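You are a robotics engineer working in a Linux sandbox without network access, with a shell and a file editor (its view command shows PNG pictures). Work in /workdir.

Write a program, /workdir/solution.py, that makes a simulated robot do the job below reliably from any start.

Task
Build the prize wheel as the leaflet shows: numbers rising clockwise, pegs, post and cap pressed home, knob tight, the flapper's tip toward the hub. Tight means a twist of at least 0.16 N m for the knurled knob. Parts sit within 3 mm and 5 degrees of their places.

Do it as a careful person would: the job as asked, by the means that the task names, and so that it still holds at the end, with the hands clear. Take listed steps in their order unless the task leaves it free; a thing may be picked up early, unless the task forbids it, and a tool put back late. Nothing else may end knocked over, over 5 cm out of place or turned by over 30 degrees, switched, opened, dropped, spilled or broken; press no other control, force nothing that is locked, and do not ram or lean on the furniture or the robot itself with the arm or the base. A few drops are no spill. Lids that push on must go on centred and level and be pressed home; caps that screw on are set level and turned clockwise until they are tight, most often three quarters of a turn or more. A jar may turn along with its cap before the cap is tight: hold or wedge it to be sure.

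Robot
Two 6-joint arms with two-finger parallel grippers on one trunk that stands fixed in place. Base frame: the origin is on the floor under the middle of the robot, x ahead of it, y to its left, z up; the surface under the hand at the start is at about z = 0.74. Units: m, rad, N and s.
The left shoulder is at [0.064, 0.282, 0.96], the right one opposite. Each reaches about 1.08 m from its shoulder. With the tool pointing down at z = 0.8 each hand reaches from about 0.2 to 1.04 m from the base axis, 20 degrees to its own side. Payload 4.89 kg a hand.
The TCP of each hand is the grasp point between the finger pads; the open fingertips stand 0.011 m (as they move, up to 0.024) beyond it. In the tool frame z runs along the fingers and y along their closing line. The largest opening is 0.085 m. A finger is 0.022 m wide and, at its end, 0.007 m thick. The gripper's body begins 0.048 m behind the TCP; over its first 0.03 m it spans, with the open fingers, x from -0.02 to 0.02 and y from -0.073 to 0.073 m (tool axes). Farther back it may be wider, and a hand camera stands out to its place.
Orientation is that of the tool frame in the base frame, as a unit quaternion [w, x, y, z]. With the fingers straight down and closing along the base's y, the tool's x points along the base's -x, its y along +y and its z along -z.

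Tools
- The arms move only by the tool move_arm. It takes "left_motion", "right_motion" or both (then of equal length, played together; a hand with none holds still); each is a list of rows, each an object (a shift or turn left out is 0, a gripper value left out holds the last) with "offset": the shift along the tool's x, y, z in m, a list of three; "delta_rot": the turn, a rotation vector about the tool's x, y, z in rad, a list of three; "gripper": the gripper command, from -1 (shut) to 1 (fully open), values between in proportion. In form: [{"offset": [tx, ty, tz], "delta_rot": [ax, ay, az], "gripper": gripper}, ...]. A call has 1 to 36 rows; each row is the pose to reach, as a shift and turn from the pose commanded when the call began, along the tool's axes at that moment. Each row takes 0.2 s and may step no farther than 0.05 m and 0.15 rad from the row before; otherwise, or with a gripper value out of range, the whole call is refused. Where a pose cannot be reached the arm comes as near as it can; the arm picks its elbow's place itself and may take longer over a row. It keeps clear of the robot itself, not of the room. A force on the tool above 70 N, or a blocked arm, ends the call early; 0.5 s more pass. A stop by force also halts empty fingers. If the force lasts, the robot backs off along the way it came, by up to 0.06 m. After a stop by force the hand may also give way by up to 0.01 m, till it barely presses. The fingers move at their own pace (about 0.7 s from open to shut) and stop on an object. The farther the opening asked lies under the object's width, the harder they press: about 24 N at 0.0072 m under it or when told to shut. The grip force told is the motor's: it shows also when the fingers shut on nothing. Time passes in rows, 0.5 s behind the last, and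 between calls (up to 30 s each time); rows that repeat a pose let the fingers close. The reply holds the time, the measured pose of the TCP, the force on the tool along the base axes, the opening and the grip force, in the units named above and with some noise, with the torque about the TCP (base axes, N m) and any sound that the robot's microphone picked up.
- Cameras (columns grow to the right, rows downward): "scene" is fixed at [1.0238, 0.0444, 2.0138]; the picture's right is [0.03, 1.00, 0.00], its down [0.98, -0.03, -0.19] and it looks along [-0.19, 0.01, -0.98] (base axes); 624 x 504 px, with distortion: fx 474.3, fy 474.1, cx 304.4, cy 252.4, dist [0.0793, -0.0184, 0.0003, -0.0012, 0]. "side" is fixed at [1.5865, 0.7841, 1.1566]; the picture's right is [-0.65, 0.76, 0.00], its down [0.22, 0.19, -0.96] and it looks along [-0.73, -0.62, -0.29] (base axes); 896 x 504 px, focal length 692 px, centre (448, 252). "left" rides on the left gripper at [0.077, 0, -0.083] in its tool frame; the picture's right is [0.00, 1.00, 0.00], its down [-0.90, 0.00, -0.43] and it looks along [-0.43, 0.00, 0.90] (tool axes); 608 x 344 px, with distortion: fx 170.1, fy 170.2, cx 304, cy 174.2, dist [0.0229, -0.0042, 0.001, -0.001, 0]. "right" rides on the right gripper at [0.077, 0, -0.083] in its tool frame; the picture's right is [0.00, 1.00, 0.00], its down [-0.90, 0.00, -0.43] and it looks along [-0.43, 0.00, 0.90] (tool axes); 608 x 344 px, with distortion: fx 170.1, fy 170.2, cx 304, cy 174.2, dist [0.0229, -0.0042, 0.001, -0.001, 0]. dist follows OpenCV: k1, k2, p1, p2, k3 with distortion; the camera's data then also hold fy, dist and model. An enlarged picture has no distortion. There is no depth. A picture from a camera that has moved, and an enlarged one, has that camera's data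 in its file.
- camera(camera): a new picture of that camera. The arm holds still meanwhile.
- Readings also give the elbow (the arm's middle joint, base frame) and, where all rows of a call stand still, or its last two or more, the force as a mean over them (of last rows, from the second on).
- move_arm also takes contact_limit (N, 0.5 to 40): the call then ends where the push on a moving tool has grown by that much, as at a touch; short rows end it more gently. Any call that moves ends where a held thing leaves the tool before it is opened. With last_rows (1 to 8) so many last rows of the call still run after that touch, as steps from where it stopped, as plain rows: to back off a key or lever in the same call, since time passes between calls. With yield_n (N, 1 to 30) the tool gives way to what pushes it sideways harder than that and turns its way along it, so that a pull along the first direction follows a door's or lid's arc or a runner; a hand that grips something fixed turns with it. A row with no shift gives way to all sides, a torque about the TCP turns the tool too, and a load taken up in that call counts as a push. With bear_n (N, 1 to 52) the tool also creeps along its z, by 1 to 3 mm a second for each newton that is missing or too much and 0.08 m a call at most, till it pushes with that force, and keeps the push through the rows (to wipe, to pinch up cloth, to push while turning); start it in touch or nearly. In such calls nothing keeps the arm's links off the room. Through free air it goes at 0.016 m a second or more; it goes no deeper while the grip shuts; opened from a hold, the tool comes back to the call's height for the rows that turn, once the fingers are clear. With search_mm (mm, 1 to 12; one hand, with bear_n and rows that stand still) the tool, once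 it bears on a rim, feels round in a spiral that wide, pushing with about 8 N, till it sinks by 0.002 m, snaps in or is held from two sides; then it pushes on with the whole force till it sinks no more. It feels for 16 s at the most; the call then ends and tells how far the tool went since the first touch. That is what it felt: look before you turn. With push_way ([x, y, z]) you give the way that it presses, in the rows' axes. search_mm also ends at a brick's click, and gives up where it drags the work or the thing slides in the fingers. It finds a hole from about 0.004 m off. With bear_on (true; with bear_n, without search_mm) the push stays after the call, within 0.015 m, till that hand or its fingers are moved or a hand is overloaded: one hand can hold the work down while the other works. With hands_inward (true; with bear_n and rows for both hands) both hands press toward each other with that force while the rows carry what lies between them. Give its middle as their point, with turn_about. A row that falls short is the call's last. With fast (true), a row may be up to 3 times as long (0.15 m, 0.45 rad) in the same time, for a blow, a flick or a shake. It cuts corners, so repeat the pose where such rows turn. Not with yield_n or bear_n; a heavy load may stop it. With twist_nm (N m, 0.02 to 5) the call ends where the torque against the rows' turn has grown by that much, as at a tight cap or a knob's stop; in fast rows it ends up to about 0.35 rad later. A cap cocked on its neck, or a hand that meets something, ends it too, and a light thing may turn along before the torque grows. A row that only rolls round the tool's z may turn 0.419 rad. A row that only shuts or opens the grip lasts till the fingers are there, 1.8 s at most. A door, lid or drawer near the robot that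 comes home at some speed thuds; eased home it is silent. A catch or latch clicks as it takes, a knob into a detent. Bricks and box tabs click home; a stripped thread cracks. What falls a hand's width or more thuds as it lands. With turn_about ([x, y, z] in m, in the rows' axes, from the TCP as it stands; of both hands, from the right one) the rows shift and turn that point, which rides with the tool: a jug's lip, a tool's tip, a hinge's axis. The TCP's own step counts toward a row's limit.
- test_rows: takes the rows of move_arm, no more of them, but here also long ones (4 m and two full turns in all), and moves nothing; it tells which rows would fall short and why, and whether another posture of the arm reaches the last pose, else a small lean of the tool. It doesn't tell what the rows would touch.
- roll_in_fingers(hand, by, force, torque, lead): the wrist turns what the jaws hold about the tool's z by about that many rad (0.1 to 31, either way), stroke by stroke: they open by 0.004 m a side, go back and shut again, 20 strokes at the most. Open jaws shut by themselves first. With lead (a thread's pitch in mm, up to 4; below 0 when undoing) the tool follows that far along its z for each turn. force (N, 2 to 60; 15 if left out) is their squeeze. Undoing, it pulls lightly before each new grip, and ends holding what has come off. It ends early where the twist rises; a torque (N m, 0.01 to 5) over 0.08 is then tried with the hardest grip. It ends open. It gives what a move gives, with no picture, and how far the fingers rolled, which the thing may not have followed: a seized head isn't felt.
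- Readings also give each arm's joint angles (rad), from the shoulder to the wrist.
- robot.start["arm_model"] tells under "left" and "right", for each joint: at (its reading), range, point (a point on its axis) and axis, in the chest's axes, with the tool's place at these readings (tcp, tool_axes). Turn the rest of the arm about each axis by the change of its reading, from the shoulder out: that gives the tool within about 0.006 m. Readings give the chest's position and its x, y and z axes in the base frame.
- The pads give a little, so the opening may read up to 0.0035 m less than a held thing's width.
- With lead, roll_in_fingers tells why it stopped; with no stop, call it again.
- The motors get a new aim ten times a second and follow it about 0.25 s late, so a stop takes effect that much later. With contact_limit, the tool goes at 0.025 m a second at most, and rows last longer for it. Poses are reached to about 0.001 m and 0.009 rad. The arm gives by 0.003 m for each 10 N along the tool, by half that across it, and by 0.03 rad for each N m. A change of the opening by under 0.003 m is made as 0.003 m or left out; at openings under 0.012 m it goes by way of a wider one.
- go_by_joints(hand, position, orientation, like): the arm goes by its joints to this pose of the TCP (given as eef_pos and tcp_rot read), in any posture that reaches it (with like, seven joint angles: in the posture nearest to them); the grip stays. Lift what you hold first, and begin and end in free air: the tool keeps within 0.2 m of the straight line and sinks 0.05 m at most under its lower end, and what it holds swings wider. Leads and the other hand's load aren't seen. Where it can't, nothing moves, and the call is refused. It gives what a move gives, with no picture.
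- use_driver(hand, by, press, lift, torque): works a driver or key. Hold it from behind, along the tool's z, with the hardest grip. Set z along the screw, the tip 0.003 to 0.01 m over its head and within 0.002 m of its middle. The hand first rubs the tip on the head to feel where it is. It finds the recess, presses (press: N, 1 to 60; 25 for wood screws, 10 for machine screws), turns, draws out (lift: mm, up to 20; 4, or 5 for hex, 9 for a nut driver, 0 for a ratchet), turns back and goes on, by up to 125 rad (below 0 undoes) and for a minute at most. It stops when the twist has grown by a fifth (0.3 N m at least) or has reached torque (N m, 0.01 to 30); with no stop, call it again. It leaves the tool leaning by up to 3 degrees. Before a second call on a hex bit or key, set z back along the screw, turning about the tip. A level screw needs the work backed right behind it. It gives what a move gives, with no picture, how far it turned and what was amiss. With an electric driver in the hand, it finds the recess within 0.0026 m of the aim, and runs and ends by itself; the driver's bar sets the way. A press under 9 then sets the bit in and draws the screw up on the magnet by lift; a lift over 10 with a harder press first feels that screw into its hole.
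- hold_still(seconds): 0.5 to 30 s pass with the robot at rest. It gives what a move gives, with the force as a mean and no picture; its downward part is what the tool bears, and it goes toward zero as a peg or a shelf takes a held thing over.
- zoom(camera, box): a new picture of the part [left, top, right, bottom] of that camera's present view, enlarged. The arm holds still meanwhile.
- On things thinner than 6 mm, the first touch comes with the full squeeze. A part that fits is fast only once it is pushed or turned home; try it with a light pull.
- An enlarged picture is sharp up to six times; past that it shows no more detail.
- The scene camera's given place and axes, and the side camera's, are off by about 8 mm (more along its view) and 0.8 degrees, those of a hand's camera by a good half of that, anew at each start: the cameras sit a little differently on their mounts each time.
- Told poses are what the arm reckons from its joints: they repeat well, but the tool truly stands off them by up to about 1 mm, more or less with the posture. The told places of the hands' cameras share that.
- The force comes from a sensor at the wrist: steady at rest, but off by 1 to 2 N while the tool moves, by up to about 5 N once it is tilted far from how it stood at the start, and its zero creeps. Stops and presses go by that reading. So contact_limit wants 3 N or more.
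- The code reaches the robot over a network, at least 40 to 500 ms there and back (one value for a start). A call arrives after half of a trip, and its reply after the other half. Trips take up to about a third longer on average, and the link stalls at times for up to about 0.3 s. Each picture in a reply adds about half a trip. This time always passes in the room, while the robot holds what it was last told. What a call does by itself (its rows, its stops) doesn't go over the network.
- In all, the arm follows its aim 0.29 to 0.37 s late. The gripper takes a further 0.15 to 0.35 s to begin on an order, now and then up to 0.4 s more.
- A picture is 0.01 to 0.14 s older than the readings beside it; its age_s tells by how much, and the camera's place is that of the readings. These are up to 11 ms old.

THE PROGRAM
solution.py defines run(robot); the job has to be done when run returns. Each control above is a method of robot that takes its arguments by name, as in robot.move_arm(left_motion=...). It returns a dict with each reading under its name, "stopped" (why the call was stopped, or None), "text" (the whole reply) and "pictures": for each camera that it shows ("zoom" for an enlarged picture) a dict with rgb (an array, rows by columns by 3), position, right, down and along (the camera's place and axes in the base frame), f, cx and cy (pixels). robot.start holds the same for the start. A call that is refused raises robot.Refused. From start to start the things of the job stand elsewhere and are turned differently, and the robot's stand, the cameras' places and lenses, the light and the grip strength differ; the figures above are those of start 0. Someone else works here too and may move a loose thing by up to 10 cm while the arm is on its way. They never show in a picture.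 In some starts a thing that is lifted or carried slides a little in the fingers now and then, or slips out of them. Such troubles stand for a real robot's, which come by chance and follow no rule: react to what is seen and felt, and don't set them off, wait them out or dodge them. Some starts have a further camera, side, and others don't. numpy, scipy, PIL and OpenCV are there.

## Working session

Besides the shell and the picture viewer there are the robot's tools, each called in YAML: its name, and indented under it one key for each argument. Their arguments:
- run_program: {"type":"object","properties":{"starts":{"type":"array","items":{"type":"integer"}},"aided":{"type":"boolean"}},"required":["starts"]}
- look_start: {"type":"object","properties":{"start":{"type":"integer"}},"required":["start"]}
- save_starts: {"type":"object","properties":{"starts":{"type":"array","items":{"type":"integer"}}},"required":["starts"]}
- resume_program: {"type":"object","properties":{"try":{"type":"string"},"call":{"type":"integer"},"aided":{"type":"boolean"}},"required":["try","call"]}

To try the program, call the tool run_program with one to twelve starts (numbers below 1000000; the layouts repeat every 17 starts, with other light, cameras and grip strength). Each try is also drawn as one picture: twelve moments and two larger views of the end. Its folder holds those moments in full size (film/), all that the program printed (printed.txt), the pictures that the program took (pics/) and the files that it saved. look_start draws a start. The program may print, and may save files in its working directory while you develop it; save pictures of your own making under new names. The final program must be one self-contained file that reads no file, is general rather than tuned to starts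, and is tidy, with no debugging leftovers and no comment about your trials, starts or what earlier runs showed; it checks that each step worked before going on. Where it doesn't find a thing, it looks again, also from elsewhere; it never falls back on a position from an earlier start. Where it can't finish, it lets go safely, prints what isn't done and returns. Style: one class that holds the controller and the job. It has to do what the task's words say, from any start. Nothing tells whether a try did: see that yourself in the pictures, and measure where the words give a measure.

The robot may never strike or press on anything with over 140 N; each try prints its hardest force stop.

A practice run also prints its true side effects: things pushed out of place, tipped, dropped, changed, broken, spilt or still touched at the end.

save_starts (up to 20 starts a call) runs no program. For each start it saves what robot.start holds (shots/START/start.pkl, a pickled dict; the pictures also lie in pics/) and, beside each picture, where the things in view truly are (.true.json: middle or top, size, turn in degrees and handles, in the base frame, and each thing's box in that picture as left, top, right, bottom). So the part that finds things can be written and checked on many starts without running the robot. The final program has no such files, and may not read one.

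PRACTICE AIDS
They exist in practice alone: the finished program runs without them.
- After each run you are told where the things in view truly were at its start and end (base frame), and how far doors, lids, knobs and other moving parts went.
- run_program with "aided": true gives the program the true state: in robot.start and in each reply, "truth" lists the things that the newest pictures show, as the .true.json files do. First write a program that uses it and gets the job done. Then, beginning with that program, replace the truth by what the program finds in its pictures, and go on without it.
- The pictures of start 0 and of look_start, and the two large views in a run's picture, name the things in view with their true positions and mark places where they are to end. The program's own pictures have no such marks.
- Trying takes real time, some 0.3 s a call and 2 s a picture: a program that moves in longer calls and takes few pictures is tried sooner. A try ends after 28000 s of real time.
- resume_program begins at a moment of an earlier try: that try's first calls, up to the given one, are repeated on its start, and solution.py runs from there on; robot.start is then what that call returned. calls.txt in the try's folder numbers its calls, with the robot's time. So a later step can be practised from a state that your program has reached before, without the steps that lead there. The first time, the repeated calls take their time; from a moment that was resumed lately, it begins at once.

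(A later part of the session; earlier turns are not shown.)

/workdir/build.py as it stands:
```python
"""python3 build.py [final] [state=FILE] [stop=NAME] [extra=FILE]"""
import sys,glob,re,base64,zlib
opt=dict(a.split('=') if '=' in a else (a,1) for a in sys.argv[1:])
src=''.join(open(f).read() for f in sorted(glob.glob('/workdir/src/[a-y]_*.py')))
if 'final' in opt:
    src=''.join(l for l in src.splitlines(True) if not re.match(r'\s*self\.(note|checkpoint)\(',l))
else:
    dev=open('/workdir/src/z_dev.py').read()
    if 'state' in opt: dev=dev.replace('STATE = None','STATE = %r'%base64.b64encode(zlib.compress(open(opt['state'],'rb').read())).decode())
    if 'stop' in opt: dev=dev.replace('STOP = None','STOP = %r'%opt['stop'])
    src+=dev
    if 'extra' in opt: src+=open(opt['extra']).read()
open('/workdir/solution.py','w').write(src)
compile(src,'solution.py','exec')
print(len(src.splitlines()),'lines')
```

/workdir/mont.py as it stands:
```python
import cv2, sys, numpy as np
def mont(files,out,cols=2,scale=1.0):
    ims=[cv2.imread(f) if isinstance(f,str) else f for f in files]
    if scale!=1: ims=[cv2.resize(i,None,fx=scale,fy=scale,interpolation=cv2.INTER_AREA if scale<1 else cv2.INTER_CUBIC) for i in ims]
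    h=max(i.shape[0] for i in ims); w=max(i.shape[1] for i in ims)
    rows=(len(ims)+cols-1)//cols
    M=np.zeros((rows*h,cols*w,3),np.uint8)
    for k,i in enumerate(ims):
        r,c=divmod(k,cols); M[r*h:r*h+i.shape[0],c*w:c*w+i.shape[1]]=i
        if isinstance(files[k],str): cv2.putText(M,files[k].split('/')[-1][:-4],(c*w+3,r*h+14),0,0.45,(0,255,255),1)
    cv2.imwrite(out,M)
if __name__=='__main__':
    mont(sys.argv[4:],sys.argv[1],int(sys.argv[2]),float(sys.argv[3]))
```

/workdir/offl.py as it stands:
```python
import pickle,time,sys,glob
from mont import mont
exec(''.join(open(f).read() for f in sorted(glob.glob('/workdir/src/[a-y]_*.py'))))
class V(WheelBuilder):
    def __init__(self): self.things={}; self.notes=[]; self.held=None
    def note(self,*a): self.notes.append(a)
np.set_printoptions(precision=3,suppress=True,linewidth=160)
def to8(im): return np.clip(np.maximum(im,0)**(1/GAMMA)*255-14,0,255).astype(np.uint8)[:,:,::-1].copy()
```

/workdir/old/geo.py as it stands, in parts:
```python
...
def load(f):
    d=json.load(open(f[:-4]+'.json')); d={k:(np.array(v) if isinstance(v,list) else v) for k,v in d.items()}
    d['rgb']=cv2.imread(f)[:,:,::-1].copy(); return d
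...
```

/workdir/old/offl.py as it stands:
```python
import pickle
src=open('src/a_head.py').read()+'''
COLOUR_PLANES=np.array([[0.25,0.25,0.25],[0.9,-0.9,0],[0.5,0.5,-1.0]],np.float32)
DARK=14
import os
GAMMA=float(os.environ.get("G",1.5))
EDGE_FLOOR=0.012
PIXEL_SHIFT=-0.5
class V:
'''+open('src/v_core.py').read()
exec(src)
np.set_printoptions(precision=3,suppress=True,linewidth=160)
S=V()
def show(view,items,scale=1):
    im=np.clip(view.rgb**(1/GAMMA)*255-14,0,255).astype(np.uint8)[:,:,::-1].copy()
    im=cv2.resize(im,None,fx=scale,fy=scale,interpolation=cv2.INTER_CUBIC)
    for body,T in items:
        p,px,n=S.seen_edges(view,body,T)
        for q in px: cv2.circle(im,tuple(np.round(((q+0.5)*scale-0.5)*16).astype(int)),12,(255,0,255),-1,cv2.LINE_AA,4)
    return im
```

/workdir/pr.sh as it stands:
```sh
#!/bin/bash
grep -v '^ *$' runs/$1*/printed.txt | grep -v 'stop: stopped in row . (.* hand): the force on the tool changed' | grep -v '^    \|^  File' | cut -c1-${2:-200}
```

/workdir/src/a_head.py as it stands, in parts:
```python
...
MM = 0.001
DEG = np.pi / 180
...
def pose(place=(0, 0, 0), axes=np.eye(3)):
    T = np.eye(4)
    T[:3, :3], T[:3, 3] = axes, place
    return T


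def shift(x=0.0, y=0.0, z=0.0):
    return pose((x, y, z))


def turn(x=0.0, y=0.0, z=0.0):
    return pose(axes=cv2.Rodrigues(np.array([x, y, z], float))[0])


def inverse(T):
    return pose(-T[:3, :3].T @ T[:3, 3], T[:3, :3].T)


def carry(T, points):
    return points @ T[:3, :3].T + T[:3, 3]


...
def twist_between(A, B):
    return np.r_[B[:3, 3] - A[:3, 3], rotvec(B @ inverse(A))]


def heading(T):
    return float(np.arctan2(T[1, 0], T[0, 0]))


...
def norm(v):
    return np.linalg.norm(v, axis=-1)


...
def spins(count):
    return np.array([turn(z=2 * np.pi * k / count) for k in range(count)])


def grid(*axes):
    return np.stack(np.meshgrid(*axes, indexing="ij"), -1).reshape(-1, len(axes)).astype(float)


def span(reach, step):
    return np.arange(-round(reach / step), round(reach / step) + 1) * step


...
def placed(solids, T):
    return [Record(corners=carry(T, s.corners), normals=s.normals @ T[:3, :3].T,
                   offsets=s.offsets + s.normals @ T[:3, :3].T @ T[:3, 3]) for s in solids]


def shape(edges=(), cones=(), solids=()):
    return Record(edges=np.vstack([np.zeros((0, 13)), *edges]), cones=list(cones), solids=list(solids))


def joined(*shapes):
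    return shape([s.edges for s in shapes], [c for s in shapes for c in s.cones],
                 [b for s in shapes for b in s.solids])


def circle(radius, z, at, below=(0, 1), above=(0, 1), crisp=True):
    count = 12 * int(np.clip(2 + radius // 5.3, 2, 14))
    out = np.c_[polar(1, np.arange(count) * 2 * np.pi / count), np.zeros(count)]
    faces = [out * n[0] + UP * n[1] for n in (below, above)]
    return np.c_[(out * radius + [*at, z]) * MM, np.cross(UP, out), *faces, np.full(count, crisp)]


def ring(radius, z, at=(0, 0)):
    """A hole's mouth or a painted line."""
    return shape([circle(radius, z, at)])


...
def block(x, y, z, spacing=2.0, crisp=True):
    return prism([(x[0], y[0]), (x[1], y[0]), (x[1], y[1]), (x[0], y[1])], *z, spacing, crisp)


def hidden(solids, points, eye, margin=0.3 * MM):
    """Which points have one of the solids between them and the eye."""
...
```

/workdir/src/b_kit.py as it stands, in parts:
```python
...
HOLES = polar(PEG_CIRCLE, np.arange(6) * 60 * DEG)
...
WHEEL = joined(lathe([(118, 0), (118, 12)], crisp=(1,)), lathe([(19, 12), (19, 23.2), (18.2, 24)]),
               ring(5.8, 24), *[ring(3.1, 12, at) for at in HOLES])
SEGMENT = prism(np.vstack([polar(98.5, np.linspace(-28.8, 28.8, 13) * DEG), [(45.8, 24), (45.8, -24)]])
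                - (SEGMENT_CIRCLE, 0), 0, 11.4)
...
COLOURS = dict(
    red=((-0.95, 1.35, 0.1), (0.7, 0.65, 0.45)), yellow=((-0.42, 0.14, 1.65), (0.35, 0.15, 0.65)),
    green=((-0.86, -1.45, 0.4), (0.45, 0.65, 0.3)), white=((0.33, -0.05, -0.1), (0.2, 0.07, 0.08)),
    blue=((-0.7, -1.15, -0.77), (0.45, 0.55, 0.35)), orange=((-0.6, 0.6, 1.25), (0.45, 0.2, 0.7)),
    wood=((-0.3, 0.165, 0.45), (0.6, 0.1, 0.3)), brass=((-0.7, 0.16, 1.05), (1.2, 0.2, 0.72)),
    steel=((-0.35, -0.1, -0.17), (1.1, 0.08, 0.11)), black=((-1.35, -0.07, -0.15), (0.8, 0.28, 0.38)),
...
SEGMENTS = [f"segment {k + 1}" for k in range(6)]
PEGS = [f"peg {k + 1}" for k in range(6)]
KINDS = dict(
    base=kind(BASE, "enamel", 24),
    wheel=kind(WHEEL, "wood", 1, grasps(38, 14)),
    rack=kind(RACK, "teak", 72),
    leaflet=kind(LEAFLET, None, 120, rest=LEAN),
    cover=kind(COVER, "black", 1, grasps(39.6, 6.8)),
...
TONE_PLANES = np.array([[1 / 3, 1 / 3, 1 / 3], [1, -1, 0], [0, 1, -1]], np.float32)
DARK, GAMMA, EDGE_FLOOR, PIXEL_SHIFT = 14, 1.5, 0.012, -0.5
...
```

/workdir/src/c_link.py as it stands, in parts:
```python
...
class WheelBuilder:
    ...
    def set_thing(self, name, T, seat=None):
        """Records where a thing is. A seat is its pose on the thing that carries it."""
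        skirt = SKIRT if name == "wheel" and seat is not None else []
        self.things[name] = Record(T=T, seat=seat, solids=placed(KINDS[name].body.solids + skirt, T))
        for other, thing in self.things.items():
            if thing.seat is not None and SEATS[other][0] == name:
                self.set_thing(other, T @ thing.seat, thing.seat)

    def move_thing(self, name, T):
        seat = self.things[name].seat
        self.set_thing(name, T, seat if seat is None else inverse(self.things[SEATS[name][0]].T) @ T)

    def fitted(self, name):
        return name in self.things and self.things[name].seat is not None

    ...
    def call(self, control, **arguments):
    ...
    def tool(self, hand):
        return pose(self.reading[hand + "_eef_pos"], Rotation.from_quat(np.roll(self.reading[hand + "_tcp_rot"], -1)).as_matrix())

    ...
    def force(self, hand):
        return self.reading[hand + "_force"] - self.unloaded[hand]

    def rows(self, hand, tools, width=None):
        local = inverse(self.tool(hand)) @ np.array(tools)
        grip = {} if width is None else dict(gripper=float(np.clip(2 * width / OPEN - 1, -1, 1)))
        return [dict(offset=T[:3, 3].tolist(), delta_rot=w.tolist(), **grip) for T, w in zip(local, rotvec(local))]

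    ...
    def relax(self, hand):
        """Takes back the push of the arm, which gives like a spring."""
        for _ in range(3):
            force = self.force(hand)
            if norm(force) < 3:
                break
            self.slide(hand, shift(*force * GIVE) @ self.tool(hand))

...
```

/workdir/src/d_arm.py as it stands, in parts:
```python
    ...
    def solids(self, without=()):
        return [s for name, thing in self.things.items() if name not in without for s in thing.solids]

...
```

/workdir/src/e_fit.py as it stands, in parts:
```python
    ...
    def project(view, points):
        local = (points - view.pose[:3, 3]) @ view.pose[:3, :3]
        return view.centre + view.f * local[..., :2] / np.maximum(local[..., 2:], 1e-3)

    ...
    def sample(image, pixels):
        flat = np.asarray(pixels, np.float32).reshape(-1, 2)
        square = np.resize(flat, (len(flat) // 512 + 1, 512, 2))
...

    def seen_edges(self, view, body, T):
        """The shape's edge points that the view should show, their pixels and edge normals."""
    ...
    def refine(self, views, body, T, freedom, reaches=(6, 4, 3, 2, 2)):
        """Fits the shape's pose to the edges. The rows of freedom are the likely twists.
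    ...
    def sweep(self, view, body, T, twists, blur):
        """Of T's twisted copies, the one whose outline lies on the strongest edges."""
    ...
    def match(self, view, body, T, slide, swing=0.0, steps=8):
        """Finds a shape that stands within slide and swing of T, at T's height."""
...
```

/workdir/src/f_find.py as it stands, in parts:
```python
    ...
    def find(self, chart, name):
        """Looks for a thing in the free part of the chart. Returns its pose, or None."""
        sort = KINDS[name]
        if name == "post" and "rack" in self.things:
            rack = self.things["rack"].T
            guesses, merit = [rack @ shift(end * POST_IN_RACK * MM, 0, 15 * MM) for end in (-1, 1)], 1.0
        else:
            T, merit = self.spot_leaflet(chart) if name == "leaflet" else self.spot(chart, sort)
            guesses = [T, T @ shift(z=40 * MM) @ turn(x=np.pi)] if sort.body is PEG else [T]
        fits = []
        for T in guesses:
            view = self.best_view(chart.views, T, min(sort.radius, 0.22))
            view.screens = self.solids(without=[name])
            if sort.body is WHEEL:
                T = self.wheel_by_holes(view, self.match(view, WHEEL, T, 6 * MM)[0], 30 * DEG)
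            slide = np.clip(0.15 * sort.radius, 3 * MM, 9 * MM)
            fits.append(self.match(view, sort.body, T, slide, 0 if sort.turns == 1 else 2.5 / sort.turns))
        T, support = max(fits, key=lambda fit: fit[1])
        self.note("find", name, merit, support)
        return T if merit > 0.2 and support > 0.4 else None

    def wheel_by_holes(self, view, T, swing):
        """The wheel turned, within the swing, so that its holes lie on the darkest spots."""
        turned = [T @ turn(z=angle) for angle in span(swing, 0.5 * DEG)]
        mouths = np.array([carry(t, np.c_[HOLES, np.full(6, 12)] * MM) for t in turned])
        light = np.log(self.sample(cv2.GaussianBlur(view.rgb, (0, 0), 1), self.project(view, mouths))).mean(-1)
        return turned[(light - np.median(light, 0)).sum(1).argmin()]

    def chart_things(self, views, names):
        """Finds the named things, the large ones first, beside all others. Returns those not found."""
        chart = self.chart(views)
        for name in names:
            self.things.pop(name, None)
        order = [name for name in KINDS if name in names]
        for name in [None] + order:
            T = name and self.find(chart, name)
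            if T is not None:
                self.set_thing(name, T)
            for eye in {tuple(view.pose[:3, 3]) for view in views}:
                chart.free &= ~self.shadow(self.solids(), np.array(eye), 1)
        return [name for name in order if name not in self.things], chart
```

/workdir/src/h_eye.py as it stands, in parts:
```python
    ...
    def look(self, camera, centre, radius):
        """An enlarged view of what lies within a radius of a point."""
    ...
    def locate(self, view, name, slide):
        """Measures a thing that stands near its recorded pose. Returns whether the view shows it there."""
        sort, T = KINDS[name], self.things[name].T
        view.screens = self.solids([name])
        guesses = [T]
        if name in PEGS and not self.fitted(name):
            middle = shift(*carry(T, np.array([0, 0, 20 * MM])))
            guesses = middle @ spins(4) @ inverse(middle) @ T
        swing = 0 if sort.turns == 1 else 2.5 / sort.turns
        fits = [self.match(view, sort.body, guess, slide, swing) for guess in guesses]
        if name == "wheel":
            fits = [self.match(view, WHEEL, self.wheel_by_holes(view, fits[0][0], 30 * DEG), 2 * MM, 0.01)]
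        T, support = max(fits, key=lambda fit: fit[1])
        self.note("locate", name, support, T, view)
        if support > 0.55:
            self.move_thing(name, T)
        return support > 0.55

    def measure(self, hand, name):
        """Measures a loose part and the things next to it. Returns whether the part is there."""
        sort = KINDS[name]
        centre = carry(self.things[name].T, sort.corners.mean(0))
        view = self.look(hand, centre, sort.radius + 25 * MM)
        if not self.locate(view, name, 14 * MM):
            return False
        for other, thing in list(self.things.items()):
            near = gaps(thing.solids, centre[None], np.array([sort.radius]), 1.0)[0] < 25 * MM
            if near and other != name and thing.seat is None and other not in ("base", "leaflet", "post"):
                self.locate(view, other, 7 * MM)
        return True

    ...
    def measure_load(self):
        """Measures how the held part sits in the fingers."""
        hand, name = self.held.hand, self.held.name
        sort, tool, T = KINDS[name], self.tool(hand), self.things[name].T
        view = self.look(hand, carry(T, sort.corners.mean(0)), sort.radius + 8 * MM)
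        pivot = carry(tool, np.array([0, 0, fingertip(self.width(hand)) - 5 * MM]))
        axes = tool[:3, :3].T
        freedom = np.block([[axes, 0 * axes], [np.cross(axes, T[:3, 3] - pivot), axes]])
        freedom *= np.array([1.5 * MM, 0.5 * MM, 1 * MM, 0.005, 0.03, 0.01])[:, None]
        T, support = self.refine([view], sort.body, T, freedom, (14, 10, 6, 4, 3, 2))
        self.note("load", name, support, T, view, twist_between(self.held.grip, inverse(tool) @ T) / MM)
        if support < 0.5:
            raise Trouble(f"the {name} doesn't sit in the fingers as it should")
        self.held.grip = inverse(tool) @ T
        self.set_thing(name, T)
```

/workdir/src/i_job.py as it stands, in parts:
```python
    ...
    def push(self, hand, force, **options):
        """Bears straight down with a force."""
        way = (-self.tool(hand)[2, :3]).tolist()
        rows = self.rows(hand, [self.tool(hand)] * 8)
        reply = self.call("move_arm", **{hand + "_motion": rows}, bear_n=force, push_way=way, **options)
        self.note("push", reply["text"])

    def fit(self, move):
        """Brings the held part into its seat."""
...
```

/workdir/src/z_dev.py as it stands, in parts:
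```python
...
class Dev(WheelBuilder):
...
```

View /workdir/view/a.png

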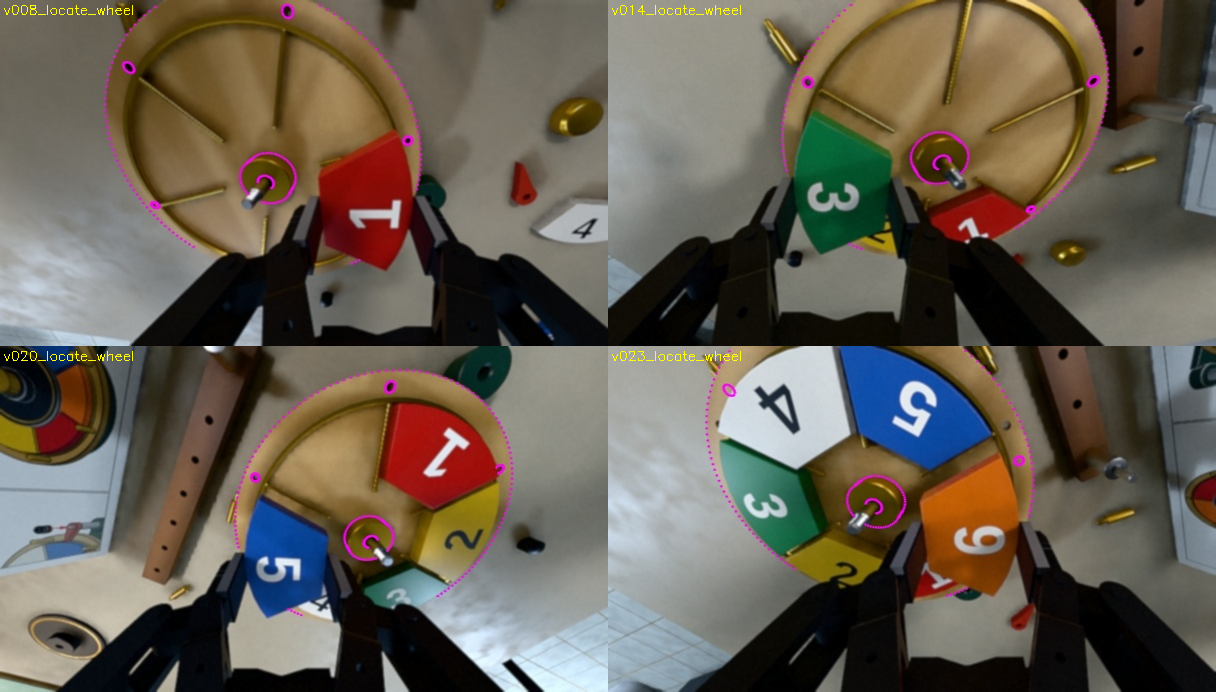

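```bash
cd /workdir; python3 - <<'E'
p='/workdir/src/a_head.py'; s=open(p).read()
s=s.replace('''def circle(''','''def moved(body, T):
    """An upright shape, shifted and turned about the vertical."""
    vectors = [body.edges[:, k:k + 3] @ T[:3, :3].T for k in (3, 6, 9)]
    cones = [np.r_[carry(T, np.r_[c[:2], 0])[:2], c[2:] + (0, T[2, 3], 0, T[2, 3])] for c in body.cones]
    return shape([np.c_[carry(T, body.edges[:, :3]), *vectors, body.edges[:, 12]]], cones, placed(body.solids, T))


def circle(''')
open(p,'w').write(s)
p='/workdir/src/b_kit.py'; s=open(p).read()
s=s.replace('''               ring(5.8, 24), *[ring(3.1, 12, at) for at in HOLES])
''','''               ring(5.8, 24))
MOUTHS = joined(*[ring(3.1, 12, at) for at in HOLES])
RIBS = shape([moved(block((42, 98), (-1.4, 1.4), (12, 14.5), 3.0, False), spin).edges for spin in spins(6)])
''')
open(p,'w').write(s)
p='/workdir/src/f_find.py'; s=open(p).read()
i=s.index('    def wheel_by_holes'); j=s.index('    def chart_things')
s=s[:i]+s[j:]
s=s.replace('''            if sort.body is WHEEL:
                T = self.wheel_by_holes(view, self.match(view, WHEEL, T, 6 * MM)[0], 30 * DEG)
''','')
open(p,'w').write(s)
p='/workdir/src/h_eye.py'; s=open(p).read()
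s=s.replace('''        if name == "wheel":
            fits = [self.match(view, WHEEL, self.wheel_by_holes(view, fits[0][0], 30 * DEG), 2 * MM, 0.01)]
        T, support = max(fits, key=lambda fit: fit[1])
''','''        T, support = max(fits, key=lambda fit: fit[1])
        if name == "wheel":
            T = self.wheel_turn(view, T)
''')
s=s.replace('''    def measure(self''','''    def wheel_turn(self, view, T):
        """The wheel's pose, turned so that ribs, segments and holes lie as the view shows them."""
        riders = [name for name in SEGMENTS + PEGS if self.fitted(name)]
        view.screens = self.solids(["wheel", *riders])
        face = joined(RIBS, MOUTHS, *[moved(KINDS[name].body, self.things[name].seat) for name in riders])
        spin = np.diag([0.5 * MM, 0.5 * MM, 0, 0, 0, 0.02])
        for _ in range(2):
            T = self.sweep(view, face, T, grid(*[[0]] * 5, span(30 * DEG, 0.5 * DEG)), 1.5)
            T = T @ turn(z=self.sectors_off(view, T) * 60 * DEG)
        T = self.refine([view], face, T, spin, (4, 3, 2))[0]
        return self.refine([view], shape([WHEEL.edges, MOUTHS.edges], WHEEL.cones, WHEEL.solids + face.solids), T, spin, (4, 3, 2))[0]

    def sectors_off(self, view, T):
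        """By how many sectors the wheel is turned against T, as the segments' colours tell."""
        if not self.fitted(SEGMENTS[0]):
            return 0
        first = self.things[SEGMENTS[0]].seat @ shift(z=11 * MM)
        spots = np.array([carry(T @ spin @ first, grid((-18, 0, 18), (-18, 18), [0]) * MM) for spin in spins(6)])
        pixels = self.project(view, spots)
        shown = (pixels > 0).all(-1) & (pixels < view.size).all(-1)
        shown &= ~hidden(view.arms + view.screens, spots.reshape(-1, 3), view.pose[:3, 3]).reshape(shown.shape)
        if shown.any(1).sum() < 3:
            return 0
        hues = (np.log(self.sample(view.rgb, pixels)) @ TONE_PLANES.T)[shown][:, 1:] / GAMMA
        colours = np.array([COLOURS[KINDS[name if self.fitted(name) else "wheel"].colour][0][1:] for name in SEGMENTS])
        misses = [hues - colours[(k - np.nonzero(shown)[0]) % 6] for k in range(6)]
        return int(np.argmin([norm(miss - np.median(miss, 0)).mean() + 0.04 * (k > 0) for k, miss in enumerate(misses)]))

    def measure(self''')
s=s.replace('''0.005, 0.03, 0.01])[:, None]
        T, support = self.refine([view], sort.body, T, freedom, (14, 10, 6, 4, 3, 2))''','''0.005, 0.008, 0.01])[:, None]
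        T, support = self.refine([view], sort.body, T, freedom, (8, 6, 4, 3, 2))''')
open(p,'w').write(s)
E
cat >> offl.py <<'E'
def replay(f):
    keep,name,T,things,held,tools=pickle.load(open(f,'rb'))
    v=Record(**keep); v.rgb=v.rgb.astype(np.float32)
    S=V()
    for n,(t,seat) in things.items(): S.set_thing(n,t,seat)
    S.held=held and Record(**held); S.tools=tools
    return S,v,name,T
def draw(S,v,body,T,im=None,col=(255,0,255)):
    if im is None: im=to8(v.rgb)
    for p in S.seen_edges(v,body,T)[1]: cv2.circle(im,(int(p[0]*16),int(p[1]*16)),10,col,-1,cv2.LINE_AA,4)
    return im
E
cat > t_wheel.py <<'E'
from offl import *
ims=[]
for f in sorted(sum([glob.glob(f'runs/{r}*/v*locate_wheel.pkl') for r in sys.argv[1:]],[])):
    out=[]
    for a in (0,12,-25,70,170):
        S,v,name,T=replay(f)
        S.move_thing('wheel',S.things['wheel'].T@turn(z=a*DEG))
        t=time.time(); ok=S.locate(v,'wheel',8*MM)
        out.append('%.1f'%(heading(S.things['wheel'].T)/DEG))
    print(f[-28:],'%.1f'%(heading(T)/DEG),out,S.things['wheel'].T[:3,3]*1000,'%.2f'%S.notes[-1][2],'%.2fs'%(time.time()-t))
    ims.append(draw(S,v,joined(RIBS,MOUTHS),S.things['wheel'].T))
mont(ims[-4:],'view/a.png',2,1)
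E
python3 t_wheel.py 010
```

```text
start0/v008_locate_wheel.pkl 0.2 ['0.2', '0.2', '0.2', '60.2', '-179.8'] [739.804 -39.384 771.732] 0.95 0.05s
start0/v011_locate_wheel.pkl 0.5 ['0.5', '0.5', '0.5', '0.5', '0.5'] [740.031 -39.447 771.629] 0.96 0.06s
start0/v014_locate_wheel.pkl 0.8 ['0.8', '0.8', '0.8', '0.8', '0.8'] [739.777 -39.056 771.504] 0.95 0.07s
start0/v017_locate_wheel.pkl 0.7 ['0.7', '0.7', '0.7', '0.7', '0.7'] [739.727 -38.86  771.499] 0.95 0.07s
start0/v020_locate_wheel.pkl 2.7 ['2.7', '2.7', '2.7', '2.7', '2.7'] [739.931 -39.452 771.501] 0.93 0.06s
start0/v023_locate_wheel.pkl -10.9 ['3.0', '3.0', '3.0', '3.0', '3.0'] [739.7   -39.292 771.45 ] 0.87 0.07s
```

```bash
cd /workdir; sed -i 's/self.note("push", reply\["text"\])/self.note("push", reply["stopped"], [line for line in reply["text"].splitlines() if "touch" in line or "sound" in line or "heard" in line])/' src/i_job.py; python3 build.py state=runs/010_start0/state0139.pkl stop="peg 2"; head -3 runs/010_start0/calls.txt; tail -2 runs/010_start0/calls.txt
```

```text
1386 lines
1 4.1 s move_arm
2 4.2 s camera
3 4.4 s zoom
156 282.2 s move_arm
157 283.8 s move_arm
```

resume_program:
  try: "010_start0"
  call: 139

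```text
start 0: the program ran to its end; ended at 354 s after 70 calls; force stops 0; side effects: none; picture: runs/011_start0/film.png
truly, at the start (base frame, m): thrust bearing middle [0.986, 0.152, 0.745], turned -78.0 degrees; wooden wheel middle [0.892, -0.356, 0.752], turned -171.0 degrees; red segment middle [0.587, 0.289, 0.746], turned -137.0 degrees; yellow segment middle [0.529, 0.459, 0.746], turned -18.0 degrees; green segment middle [0.694, 0.461, 0.746], turned -76.0 degrees; white segment middle [0.73, 0.288, 0.746], turned 101.0 degrees; blue segment middle [0.933, 0.394, 0.746], turned 153.0 degrees; orange segment middle [0.903, 0.281, 0.746], turned -147.0 degrees; hub cover middle [0.48, -0.439, 0.748], turned 178.0 degrees; red flapper middle [0.706, 0.197, 0.745], turned 40.0 degrees; brass peg middle [0.805, -0.167, 0.745], turned 94.0 degrees; brass peg middle [0.597, -0.317, 0.745], turned -128.0 degrees; brass peg middle [0.566, 0.095, 0.745], turned 177.0 degrees; brass peg middle [0.668, -0.164, 0.745], turned -170.0 degrees; brass peg middle [0.622, -0.095, 0.745], turned -81.0 degrees; brass peg middle [0.606, -0.248, 0.745], turned 66.0 degrees
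truly, at the end (base frame, m): wooden wheel middle [0.74, -0.041, 0.784], turned -145.0 degrees; red segment middle [0.733, 0.031, 0.79], turned -175.0 degrees; yellow segment middle [0.797, 0.004, 0.792], turned 126.0 degrees; green segment middle [0.806, -0.07, 0.79], turned 64.0 degrees; white segment middle [0.743, -0.113, 0.792], turned 3.0 degrees; blue segment middle [0.681, -0.082, 0.79], turned -56.0 degrees; orange segment middle [0.675, -0.011, 0.79], turned -114.0 degrees; hub cover middle [0.48, -0.439, 0.748], turned 178.0 degrees; red flapper middle [0.706, 0.197, 0.745], turned 40.0 degrees; brass peg middle [0.805, -0.167, 0.745], turned 94.0 degrees; brass peg middle [0.803, -0.13, 0.792], turned -51.0 degrees; brass peg middle [0.566, 0.095, 0.745], turned 177.0 degrees; brass peg middle [0.786, 0.059, 0.794], turned 62.0 degrees; brass peg middle [0.622, -0.095, 0.745], turned -81.0 degrees; brass peg middle [0.694, -0.139, 0.794], turned -134.0 degrees; knurled knob middle [0.636, 0.2, 0.749], turned -81.0 degrees
 force on the tool changed by as much as was asked; the commanded pose now li
[204 347s] down peg 2 3.772 [-0.4 -0.5  1.6] [ 0.09 -0.17  3.63 -6.43  2.07  3.64]
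[205 349s] push None []
[205 349s] pressed peg 2 -5.016 [-1.2 -0.3 17.4]
[209 354s] fitted peg 2
== checkpoint 209 real 189
Traceback (most recent call last):
  File "solution.py", line 1382, in run
    job.build()
    ~~~~~~~~~^^
  File "solution.py", line 1302, in build
    self.checkpoint()
    ~~~~~~~~~~~~~~~^^
  File "solution.py", line 1366, in checkpoint
    raise Trouble("stop")
<run_path>.Trouble: stop

real 189 s, 209 calls
```

```bash
cd /workdir; ./pr.sh 011 | grep -v 'fitted' | cut -c1-170 | tail -52; python3 mont.py view/a.png 2 1 $(ls runs/011_start0/v*load_peg*.jpg) $(ls runs/011_start0/v*wheel.jpg | tail -1)
```

```text
== checkpoint 139 real 0
[139 241s] plan segment 6 left tilt 0 w53 cost 0.1 turn 0 
[141 245s] locate segment 6 0.8947 (902.2 283.1 -0.3 h123.1 t0.0) v021
[143 248s] at grasp [ 0.43  0.18 -0.31 -5.75 -1.71 -1.44] [-0.3  0.7  0.1]
[144 250s] grip 0.0528 0.0527 [-0.3  1.   0. ]
[147 255s] load segment 6 0.9487 (675.5 -7.9 82.9 h153.0 t0.7) v022 [ 0.59  0.27  0.27 -1.28 -4.04 -0.49]
[148 255s] locate wheel 0.8977 (740.1 -39.7 31.6 h3.3 t0.0) v023
[150 257s] over segment 6 [ 0.01  0.51  6.6  -1.52 -2.24  4.04]
[151 259s] down segment 6 -0.3033 [1000. -100. 1200.] [ 0.01 -0.49 -0.3   1.88 -0.15  4.04]
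== checkpoint 153 real 29
[153 262s] plan peg 4 right tilt 45 w10 cost 0.3 turn 0 
[156 269s] locate peg 4 0.9615 (608.4 -302.3 4.8 h-128.4 t90.0) v024
[156 269s] plan peg 6 right tilt 35 w10 cost 0.4 turn 0 
[158 272s] locate peg 6 0.99 (598.3 -264.1 4.9 h66.1 t90.0) v025
[158 272s] locate rack 0.2833 (578.1 -93.8 0.0 h90.7 t0.0) v026
[160 275s] at grasp [-0.06  0.51  0.12 -6.85  0.98  3.55] [0.  0.5 0.5]
[161 276s] grip 0.0101 0.01 [0.  0.1 0.5]
[164 283s] load peg 6 0.919 (692.1 -137.2 77.8 h48.3 t0.3) v027 [-0.23  0.01  0.6   0.15  0.71 -0.97]
[165 283s] locate wheel 0.7822 (740.6 -38.8 31.8 h3.2 t0.0) v028
[167 285s] over peg 6 [ 0.07  0.84 13.78 -5.22 -1.1  -1.43]
[168 287s] down peg 6 3.587 [1200.  100. 1200.] [ 0.47 -0.16  3.48  0.16 -6.55 -1.87]
[169 289s] push None []
[169 289s] pressed peg 6 -7.111 [-0.5 -2.5 12.4]
== checkpoint 173 real 85
[173 295s] plan peg 4 right tilt -35 w10 cost 0.4 turn 0 
[175 298s] locate peg 4 0.9643 (608.6 -301.9 4.8 h-128.3 t90.0) v029
[177 301s] at grasp [ 0.17 -0.2   0.4  -0.17  5.15 -7.86] [ 0.8 -0.4 -0.4]
[178 302s] grip 0.0101 0.01 [ 0.7 -0.3 -0.1]
[182 309s] load peg 4 0.5946 (801.9 -129.9 79.7 h123.4 t1.0) v030 [ 0.38  0.81 -0.46 -1.12 -6.7  -2.82]
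[183 309s] locate wheel 0.9394 (740.6 -38.9 31.8 h2.3 t0.0) v031
[185 312s] over peg 4 [-0.27  0.87 13.7  -2.9   1.55 -0.3 ]
[186 314s] down peg 4 3.662 [-500.  600. 1200.] [ 0.23 -0.13  3.6   2.31  1.76 -0.82]
[187 316s] push None ['heard: snap']
[187 316s] pressed peg 4 -6.219 [-1.1  1.2 12.8]
== checkpoint 191 real 132
[191 322s] plan peg 2 left tilt -25 w10 cost 0.5 turn 0 
[194 331s] locate peg 2 0.9948 (685.7 -159.6 4.9 h-169.5 t90.0) v032
[196 334s] at grasp [ 0.29  0.26 -0.35 -1.3   3.23 -3.83] [0.5 0.4 0.3]
[197 336s] grip 0.0101 0.01 [0.7 0.5 0.1]
[200 343s] load peg 2 0.9655 (792.4 58.3 78.6 h-117.5 t0.2) v033 [-0.46  0.03 -0.63 -0.04 -1.78 -0.17]
[201 343s] locate wheel 0.8951 (739.7 -38.8 31.3 h4.2 t0.0) v034
[203 345s] over peg 2 [ 0.09 -0.07 13.03 -4.45  0.05  0.99]
[204 347s] down peg 2 3.772 [-0.4 -0.5  1.6] [ 0.09 -0.17  3.63 -6.43  2.07  3.64]
[205 349s] push None []
[205 349s] pressed peg 2 -5.016 [-1.2 -0.3 17.4]
== checkpoint 209 real 189
Traceback (most recent call last):
<run_path>.Trouble: stop
real 189 s, 209 calls
```

View /workdir/view/a.png

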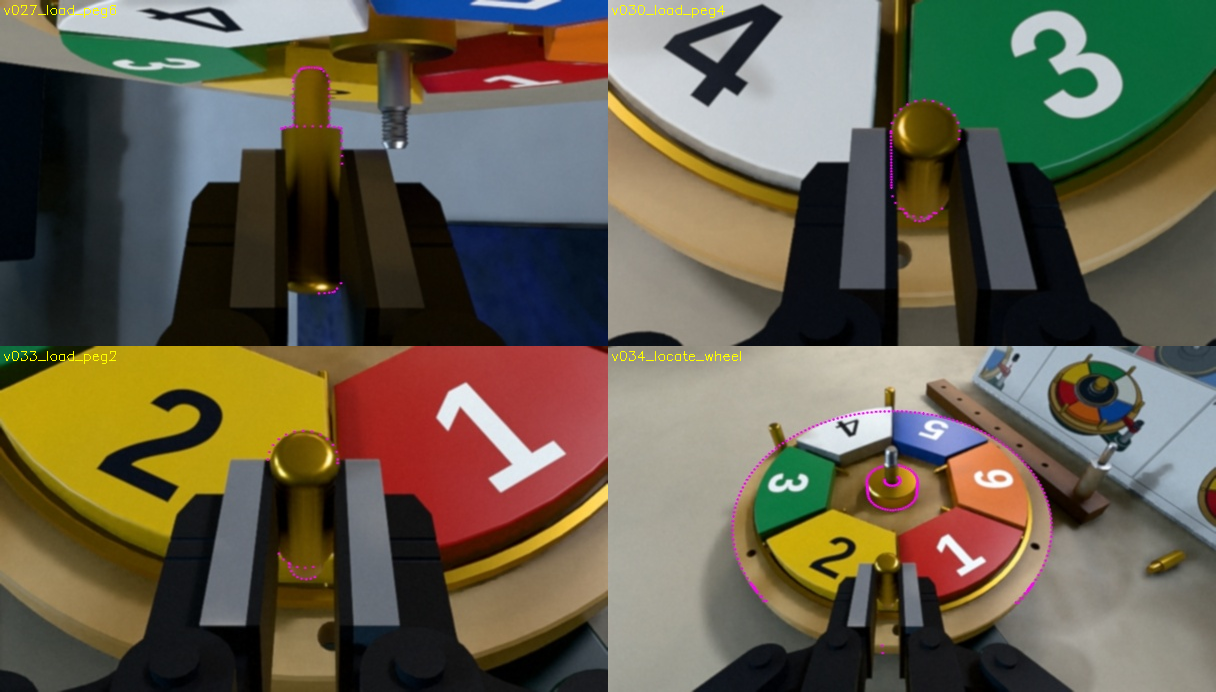

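```bash
cd /workdir; ls runs/011_start0/film; python3 -c "
import cv2,glob
for f in sorted(glob.glob('runs/011_start0/film/*'))[-3:]: print(f,cv2.imread(f).shape)"; python3 mont.py view/a.png 2 1 $(ls runs/011_start0/v*wheel.jpg | tail -3)
```

```text
00_112s.png
01_126s.png
02_143s.png
03_151s.png
04_172s.png
05_194s.png
06_217s.png
07_245s.png
08_274s.png
09_289s.png
10_326s.png
11_354s.png
runs/011_start0/film/09_289s.png (400, 640, 3)
runs/011_start0/film/10_326s.png (400, 640, 3)
runs/011_start0/film/11_354s.png (400, 640, 3)
```

View /workdir/runs/011_start0/film.png

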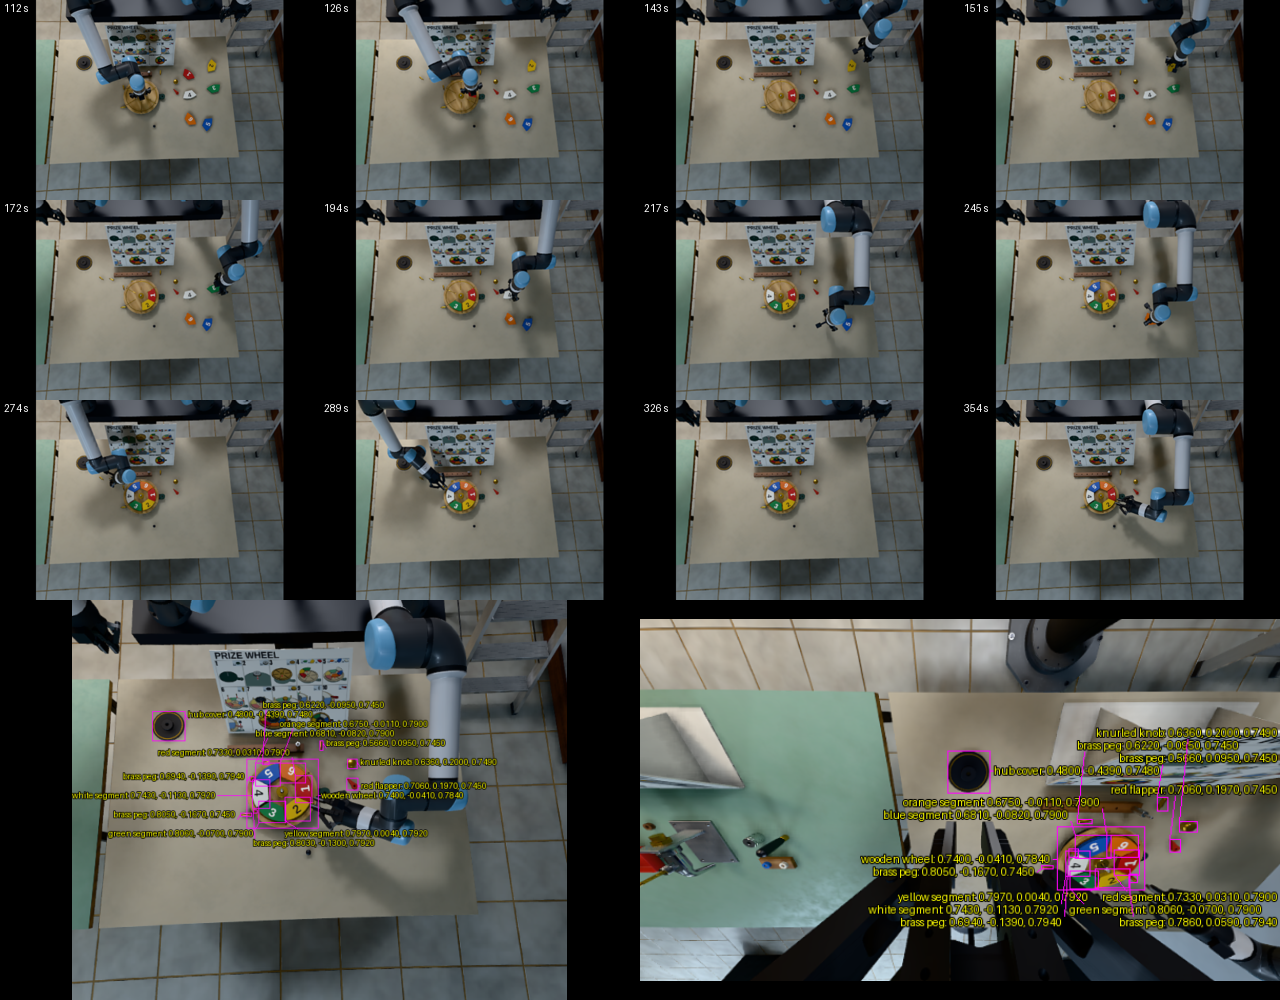

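```bash
cd /workdir; cat > view/x1.py <<'E'

def show(self, names=("wheel", "segment", "peg")):
    r = self.call("camera", camera="scene")
    print("   truth:", "; ".join("%s %s" % (t["name"].split()[0][:3], np.round((np.array(t.get("middle", t.get("top"))) - (0.74, -0.04, 0.74)) * 1000, 1)) for t in r["truth"] if any(n in t["name"] for n in names) and t.get("middle", t.get("top"))[2] > 0.76))
Dev.show = show
def push(self, hand, force, **options):
    self.show()
    z0 = self.tool(hand)[2, 3]
    for k in range(12):
        r = self.call("move_arm", **{hand + "_motion": self.rows(hand, [shift(z=-2 * MM) @ self.tool(hand)] * 3)})
        print("  dz %.1f" % ((self.tool(hand)[2, 3] - z0) / MM), self.force(hand), r[hand + "_ft_torque"], [l for l in r["text"].splitlines() if "heard" in l], list(set(r) - set(self.robot.start)))
        if k % 3 == 2: self.show()
        if self.force(hand)[2] > 30: break
    self.show()
    try: self.measure_load()
    except Trouble: pass
    self.look("scene", self.tool(hand)[:3, 3], 0.1)
    self.call("zoom", camera="side", box=[380., 230., 530., 314.])
    self.relax(hand); self.show()
Dev.push = push
E
python3 build.py state=runs/011_start0/state0153.pkl stop="peg 4" extra=view/x1.py; python3 -c "
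import json; print(json.load(open('shots/0/pics/000_scene.true.json'))if 0 else open(__import__('glob').glob('shots/0/pics/*scene*true.json')[0]).read()[:600])"
```

```text
1406 lines
{"time_s": 0.0, "things": [{"name": "thrust bearing", "centre": [0.986, 0.152, 0.745], "size": [0.048, 0.048, 0.01], "yaw": -78.0, "tilt": 0, "foot_top_z": [0.74, 0.75], "box": [332, 325, 350, 344]}, {"name": "wooden wheel", "centre": [0.892, -0.356, 0.752], "size": [0.236, 0.235, 0.024], "yaw": -171.0, "tilt": 0, "foot_top_z": [0.74, 0.764], "box": [99, 260, 193, 351]}, {"name": "red segment", "centre": [0.587, 0.289, 0.746], "size": [0.095, 0.053, 0.012], "yaw": -137.0, "tilt": 0, "foot_top_z": [0.74, 0.752], "box": [371, 173, 400, 201]}, {"name": "yellow segment", "centre": [0.529, 0.459, 0
```

resume_program:
  try: "011_start0"
  call: 153
  aided: true

```text
start 0: the program ran to its end; ended at 278 s after 9 calls; force stops 0; side effects: none; picture: runs/012_start0/film.png
truly, at the start (base frame, m): thrust bearing middle [0.986, 0.152, 0.745], turned -78.0 degrees; wooden wheel middle [0.892, -0.356, 0.752], turned -171.0 degrees; red segment middle [0.587, 0.289, 0.746], turned -137.0 degrees; yellow segment middle [0.529, 0.459, 0.746], turned -18.0 degrees; green segment middle [0.694, 0.461, 0.746], turned -76.0 degrees; white segment middle [0.73, 0.288, 0.746], turned 101.0 degrees; blue segment middle [0.933, 0.394, 0.746], turned 153.0 degrees; orange segment middle [0.903, 0.281, 0.746], turned -147.0 degrees; hub cover middle [0.48, -0.439, 0.748], turned 178.0 degrees; red flapper middle [0.706, 0.197, 0.745], turned 40.0 degrees; brass peg middle [0.805, -0.167, 0.745], turned 94.0 degrees; brass peg middle [0.597, -0.317, 0.745], turned -128.0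 degrees; brass peg middle [0.566, 0.095, 0.745], turned 177.0 degrees; brass peg middle [0.668, -0.164, 0.745], turned -170.0 degrees; brass peg middle [0.622, -0.095, 0.745], turned -81.0 degrees; brass peg middle [0.606, -0.248, 0.745], turned 66.0 degrees
truly, at the end (base frame, m): wooden wheel middle [0.74, -0.04, 0.784], turned -147.0 degrees; red segment middle [0.736, 0.031, 0.79], turned -177.0 degrees; yellow segment middle [0.798, 0.002, 0.792], turned 124.0 degrees; green segment middle [0.805, -0.073, 0.79], turned 62.0 degrees; white segment middle [0.74, -0.113, 0.792], turned 1.0 degrees; blue segment middle [0.679, -0.08, 0.79], turned -57.0 degrees; orange segment middle [0.676, -0.008, 0.79], turned -116.0 degrees; hub cover middle [0.48, -0.439, 0.748], turned 178.0 degrees; red flapper middle [0.706, 0.197, 0.745], turned 40.0 degrees; brass peg middle [0.805, -0.167, 0.745], turned 94.0 degrees; brass peg middle [0.597, -0.317, 0.745], turned -128.0 degrees; brass peg middle [0.566, 0.095, 0.745], turned 177.0 degrees; brass peg middle [0.668, -0.164, 0.745], turned -170.0 degrees; brass peg middle [0.622, -0.095, 0.745], turned -81.0 degrees; brass peg middle [0.609, -0.239, 0.745], turned -23.0 degrees; knurled knob middle [0.636, 0.2, 0.749], turned -81.0 degrees
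lf.fitted(name)])
    ~~~~~~~~~^^^^^^^^^^^^^^^^^^^^^^^^^^^^^^^^^^^^^^^^^^^^^^^^^^^
  File "solution.py", line 1289, in step
    elif not self.take(move):
             ~~~~~~~~~^^^^^^
  File "solution.py", line 1179, in take
    self.go(hand, shift(z=HOVER) @ tool, pace=0.5)
    ~~~~~~~^^^^^^^^^^^^^^^^^^^^^^^^^^^^^^^^^^^^^^^
  File "solution.py", line 466, in go
    raise Trouble(f"the {hand} hand was stopped: {stopped}")
<run_path>.Trouble: the right hand was stopped: stopped in row 4 (right hand): the held thing left the tool; the commanded pose is now the measured one

real 14 s, 162 calls
```

```bash
cd /workdir; ./pr.sh 012 | cut -c1-170 | tail -22; python3 - <<'E'
import json,glob
for f in sorted(glob.glob('runs/012_start0/pics/*'))[-6:]: print(f)
E
```

```text
== checkpoint 153 real 0
[153 262s] plan peg 4 right tilt 45 w10 cost 0.3 turn 0 
[156 270s] locate peg 4 0.9615 (608.2 -302.1 4.8 h-128.4 t90.0) v024
[156 270s] plan peg 6 right tilt 35 w10 cost 0.4 turn 0 
[158 272s] locate peg 6 0.99 (598.1 -263.9 4.9 h66.1 t90.0) v025
[158 272s] locate rack 0 (575.6 -96.4 0.0 h89.0 t0.0) v026
[160 276s] at grasp [-0.22  0.66  0.04 -2.28  0.96  1.74] [1.1 0.  0.6]
[161 277s] grip 0.0101 0.01 [0.7 0.2 0.2]
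   stop: stopped in row 4 (right hand): the held thing left the tool; the commanded pose is now the measured one
n
<run_path>.Trouble: the right hand was stopped: stopped in row 4 (right hand): the held thing left the tool; the commanded pose is now the measured one
real 14 s, 162 calls
runs/012_start0/pics/192_zoom.json
runs/012_start0/pics/192_zoom.png
runs/012_start0/pics/194_zoom.json
runs/012_start0/pics/194_zoom.png
```

```bash
cd /workdir; cat > view/t1.py <<'E'
import sys; sys.path.insert(0,'/workdir')
from offl import *
ims=[]
for f in sorted(sum([glob.glob(f'runs/{r}*/v*locate_wheel.pkl') for r in sys.argv[1:]],[])):
    S,v,name,T=replay(f); S.locate(v,'wheel',8*MM); W=S.things['wheel'].T
    out=[]; im=to8(v.rgb)
    for n in SEGMENTS:
        if S.fitted(n):
            v.screens=S.solids([n]); T0=S.things[n].T
            T,s=S.match(v,SEGMENT,T0,4*MM,0.04)
            d=twist_between(np.eye(4),inverse(T0)@T)/MM
            out.append('%s: r%.1f t%.1f a%.1f (%.2f)'%(n[-1],d[0],d[1],d[5]/17.45,s)); draw(S,v,SEGMENT,T,im)
    print(f[-22:-10],'%.1f'%(heading(W)/DEG),*out); ims.append(im)
mont([cv2.resize(i,None,fx=1.3,fy=1.3) for i in ims[2:6]],'view/a.png',2,1)
E
python3 view/t1.py 010 011; python3 mont.py view/b.png 2 1 runs/010_start0/v010*.jpg runs/010_start0/v016*.jpg runs/010_start0/v011*.jpg runs/010_start0/v017*.jpg
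```

```text
/v008_locate 0.2
/v011_locate 0.5 1: r0.3 t-0.1 a-1.1 (0.89)
/v014_locate 0.8 1: r0.1 t0.4 a-0.5 (1.00) 2: r0.0 t0.0 a0.0 (0.00)
/v017_locate 0.7 1: r0.8 t0.4 a0.8 (0.90) 2: r0.5 t4.1 a0.5 (0.90) 3: r0.0 t0.0 a0.0 (0.00)
/v020_locate 2.7 1: r0.1 t-0.1 a0.2 (0.94) 2: r0.4 t-0.0 a0.9 (0.98) 3: r1.7 t-0.2 a0.4 (0.98) 4: r0.0 t0.0 a0.0 (0.00)
/v023_locate 3.0 1: r0.0 t0.0 a0.0 (0.00) 2: r0.2 t-5.6 a-1.0 (0.96) 3: r1.4 t0.2 a-0.2 (0.99) 4: r0.8 t0.8 a-1.7 (0.99) 5: r-0.1 t-0.2 a-0.0 (0.81)
/v023_locate 3.3 1: r0.0 t0.0 a0.0 (0.00) 2: r-6.6 t-1.1 a-1.4 (0.92) 3: r1.7 t1.0 a-1.5 (0.98) 4: r1.4 t-1.5 a-0.8 (0.88) 5: r0.5 t-0.1 a-0.8 (0.97)
/v028_locate 3.2 1: r2.7 t-1.3 a-2.7 (0.90) 2: r15.2 t-4.0 a-12.9 (0.91) 3: r1.5 t3.5 a-0.7 (0.82) 4: r-2.5 t1.9 a-5.3 (0.66) 5: r2.3 t1.0 a-1.7 (0.76) 6: r-0.1 t-1.0 a0.4 (0.93)
/v031_locate 2.3 1: r0.3 t3.8 a1.9 (0.83) 2: r0.9 t5.0 a-2.3 (0.83) 3: r0.4 t0.6 a-1.5 (0.94) 4: r-0.3 t-4.0 a-1.6 (0.64) 5: r0.7 t-2.0 a-1.2 (0.92) 6: r0.7 t-0.7 a0.9 (0.85)
/v034_locate 4.2 1: r-0.3 t-0.5 a-0.2 (0.95) 2: r-1.8 t2.4 a1.1 (0.93) 3: r0.5 t0.4 a-1.8 (0.98) 4: r3.0 t-5.1 a2.8 (0.89) 5: r0.5 t0.6 a-0.4 (0.92) 6: r-0.1 t0.6 a0.1 (0.94)
```

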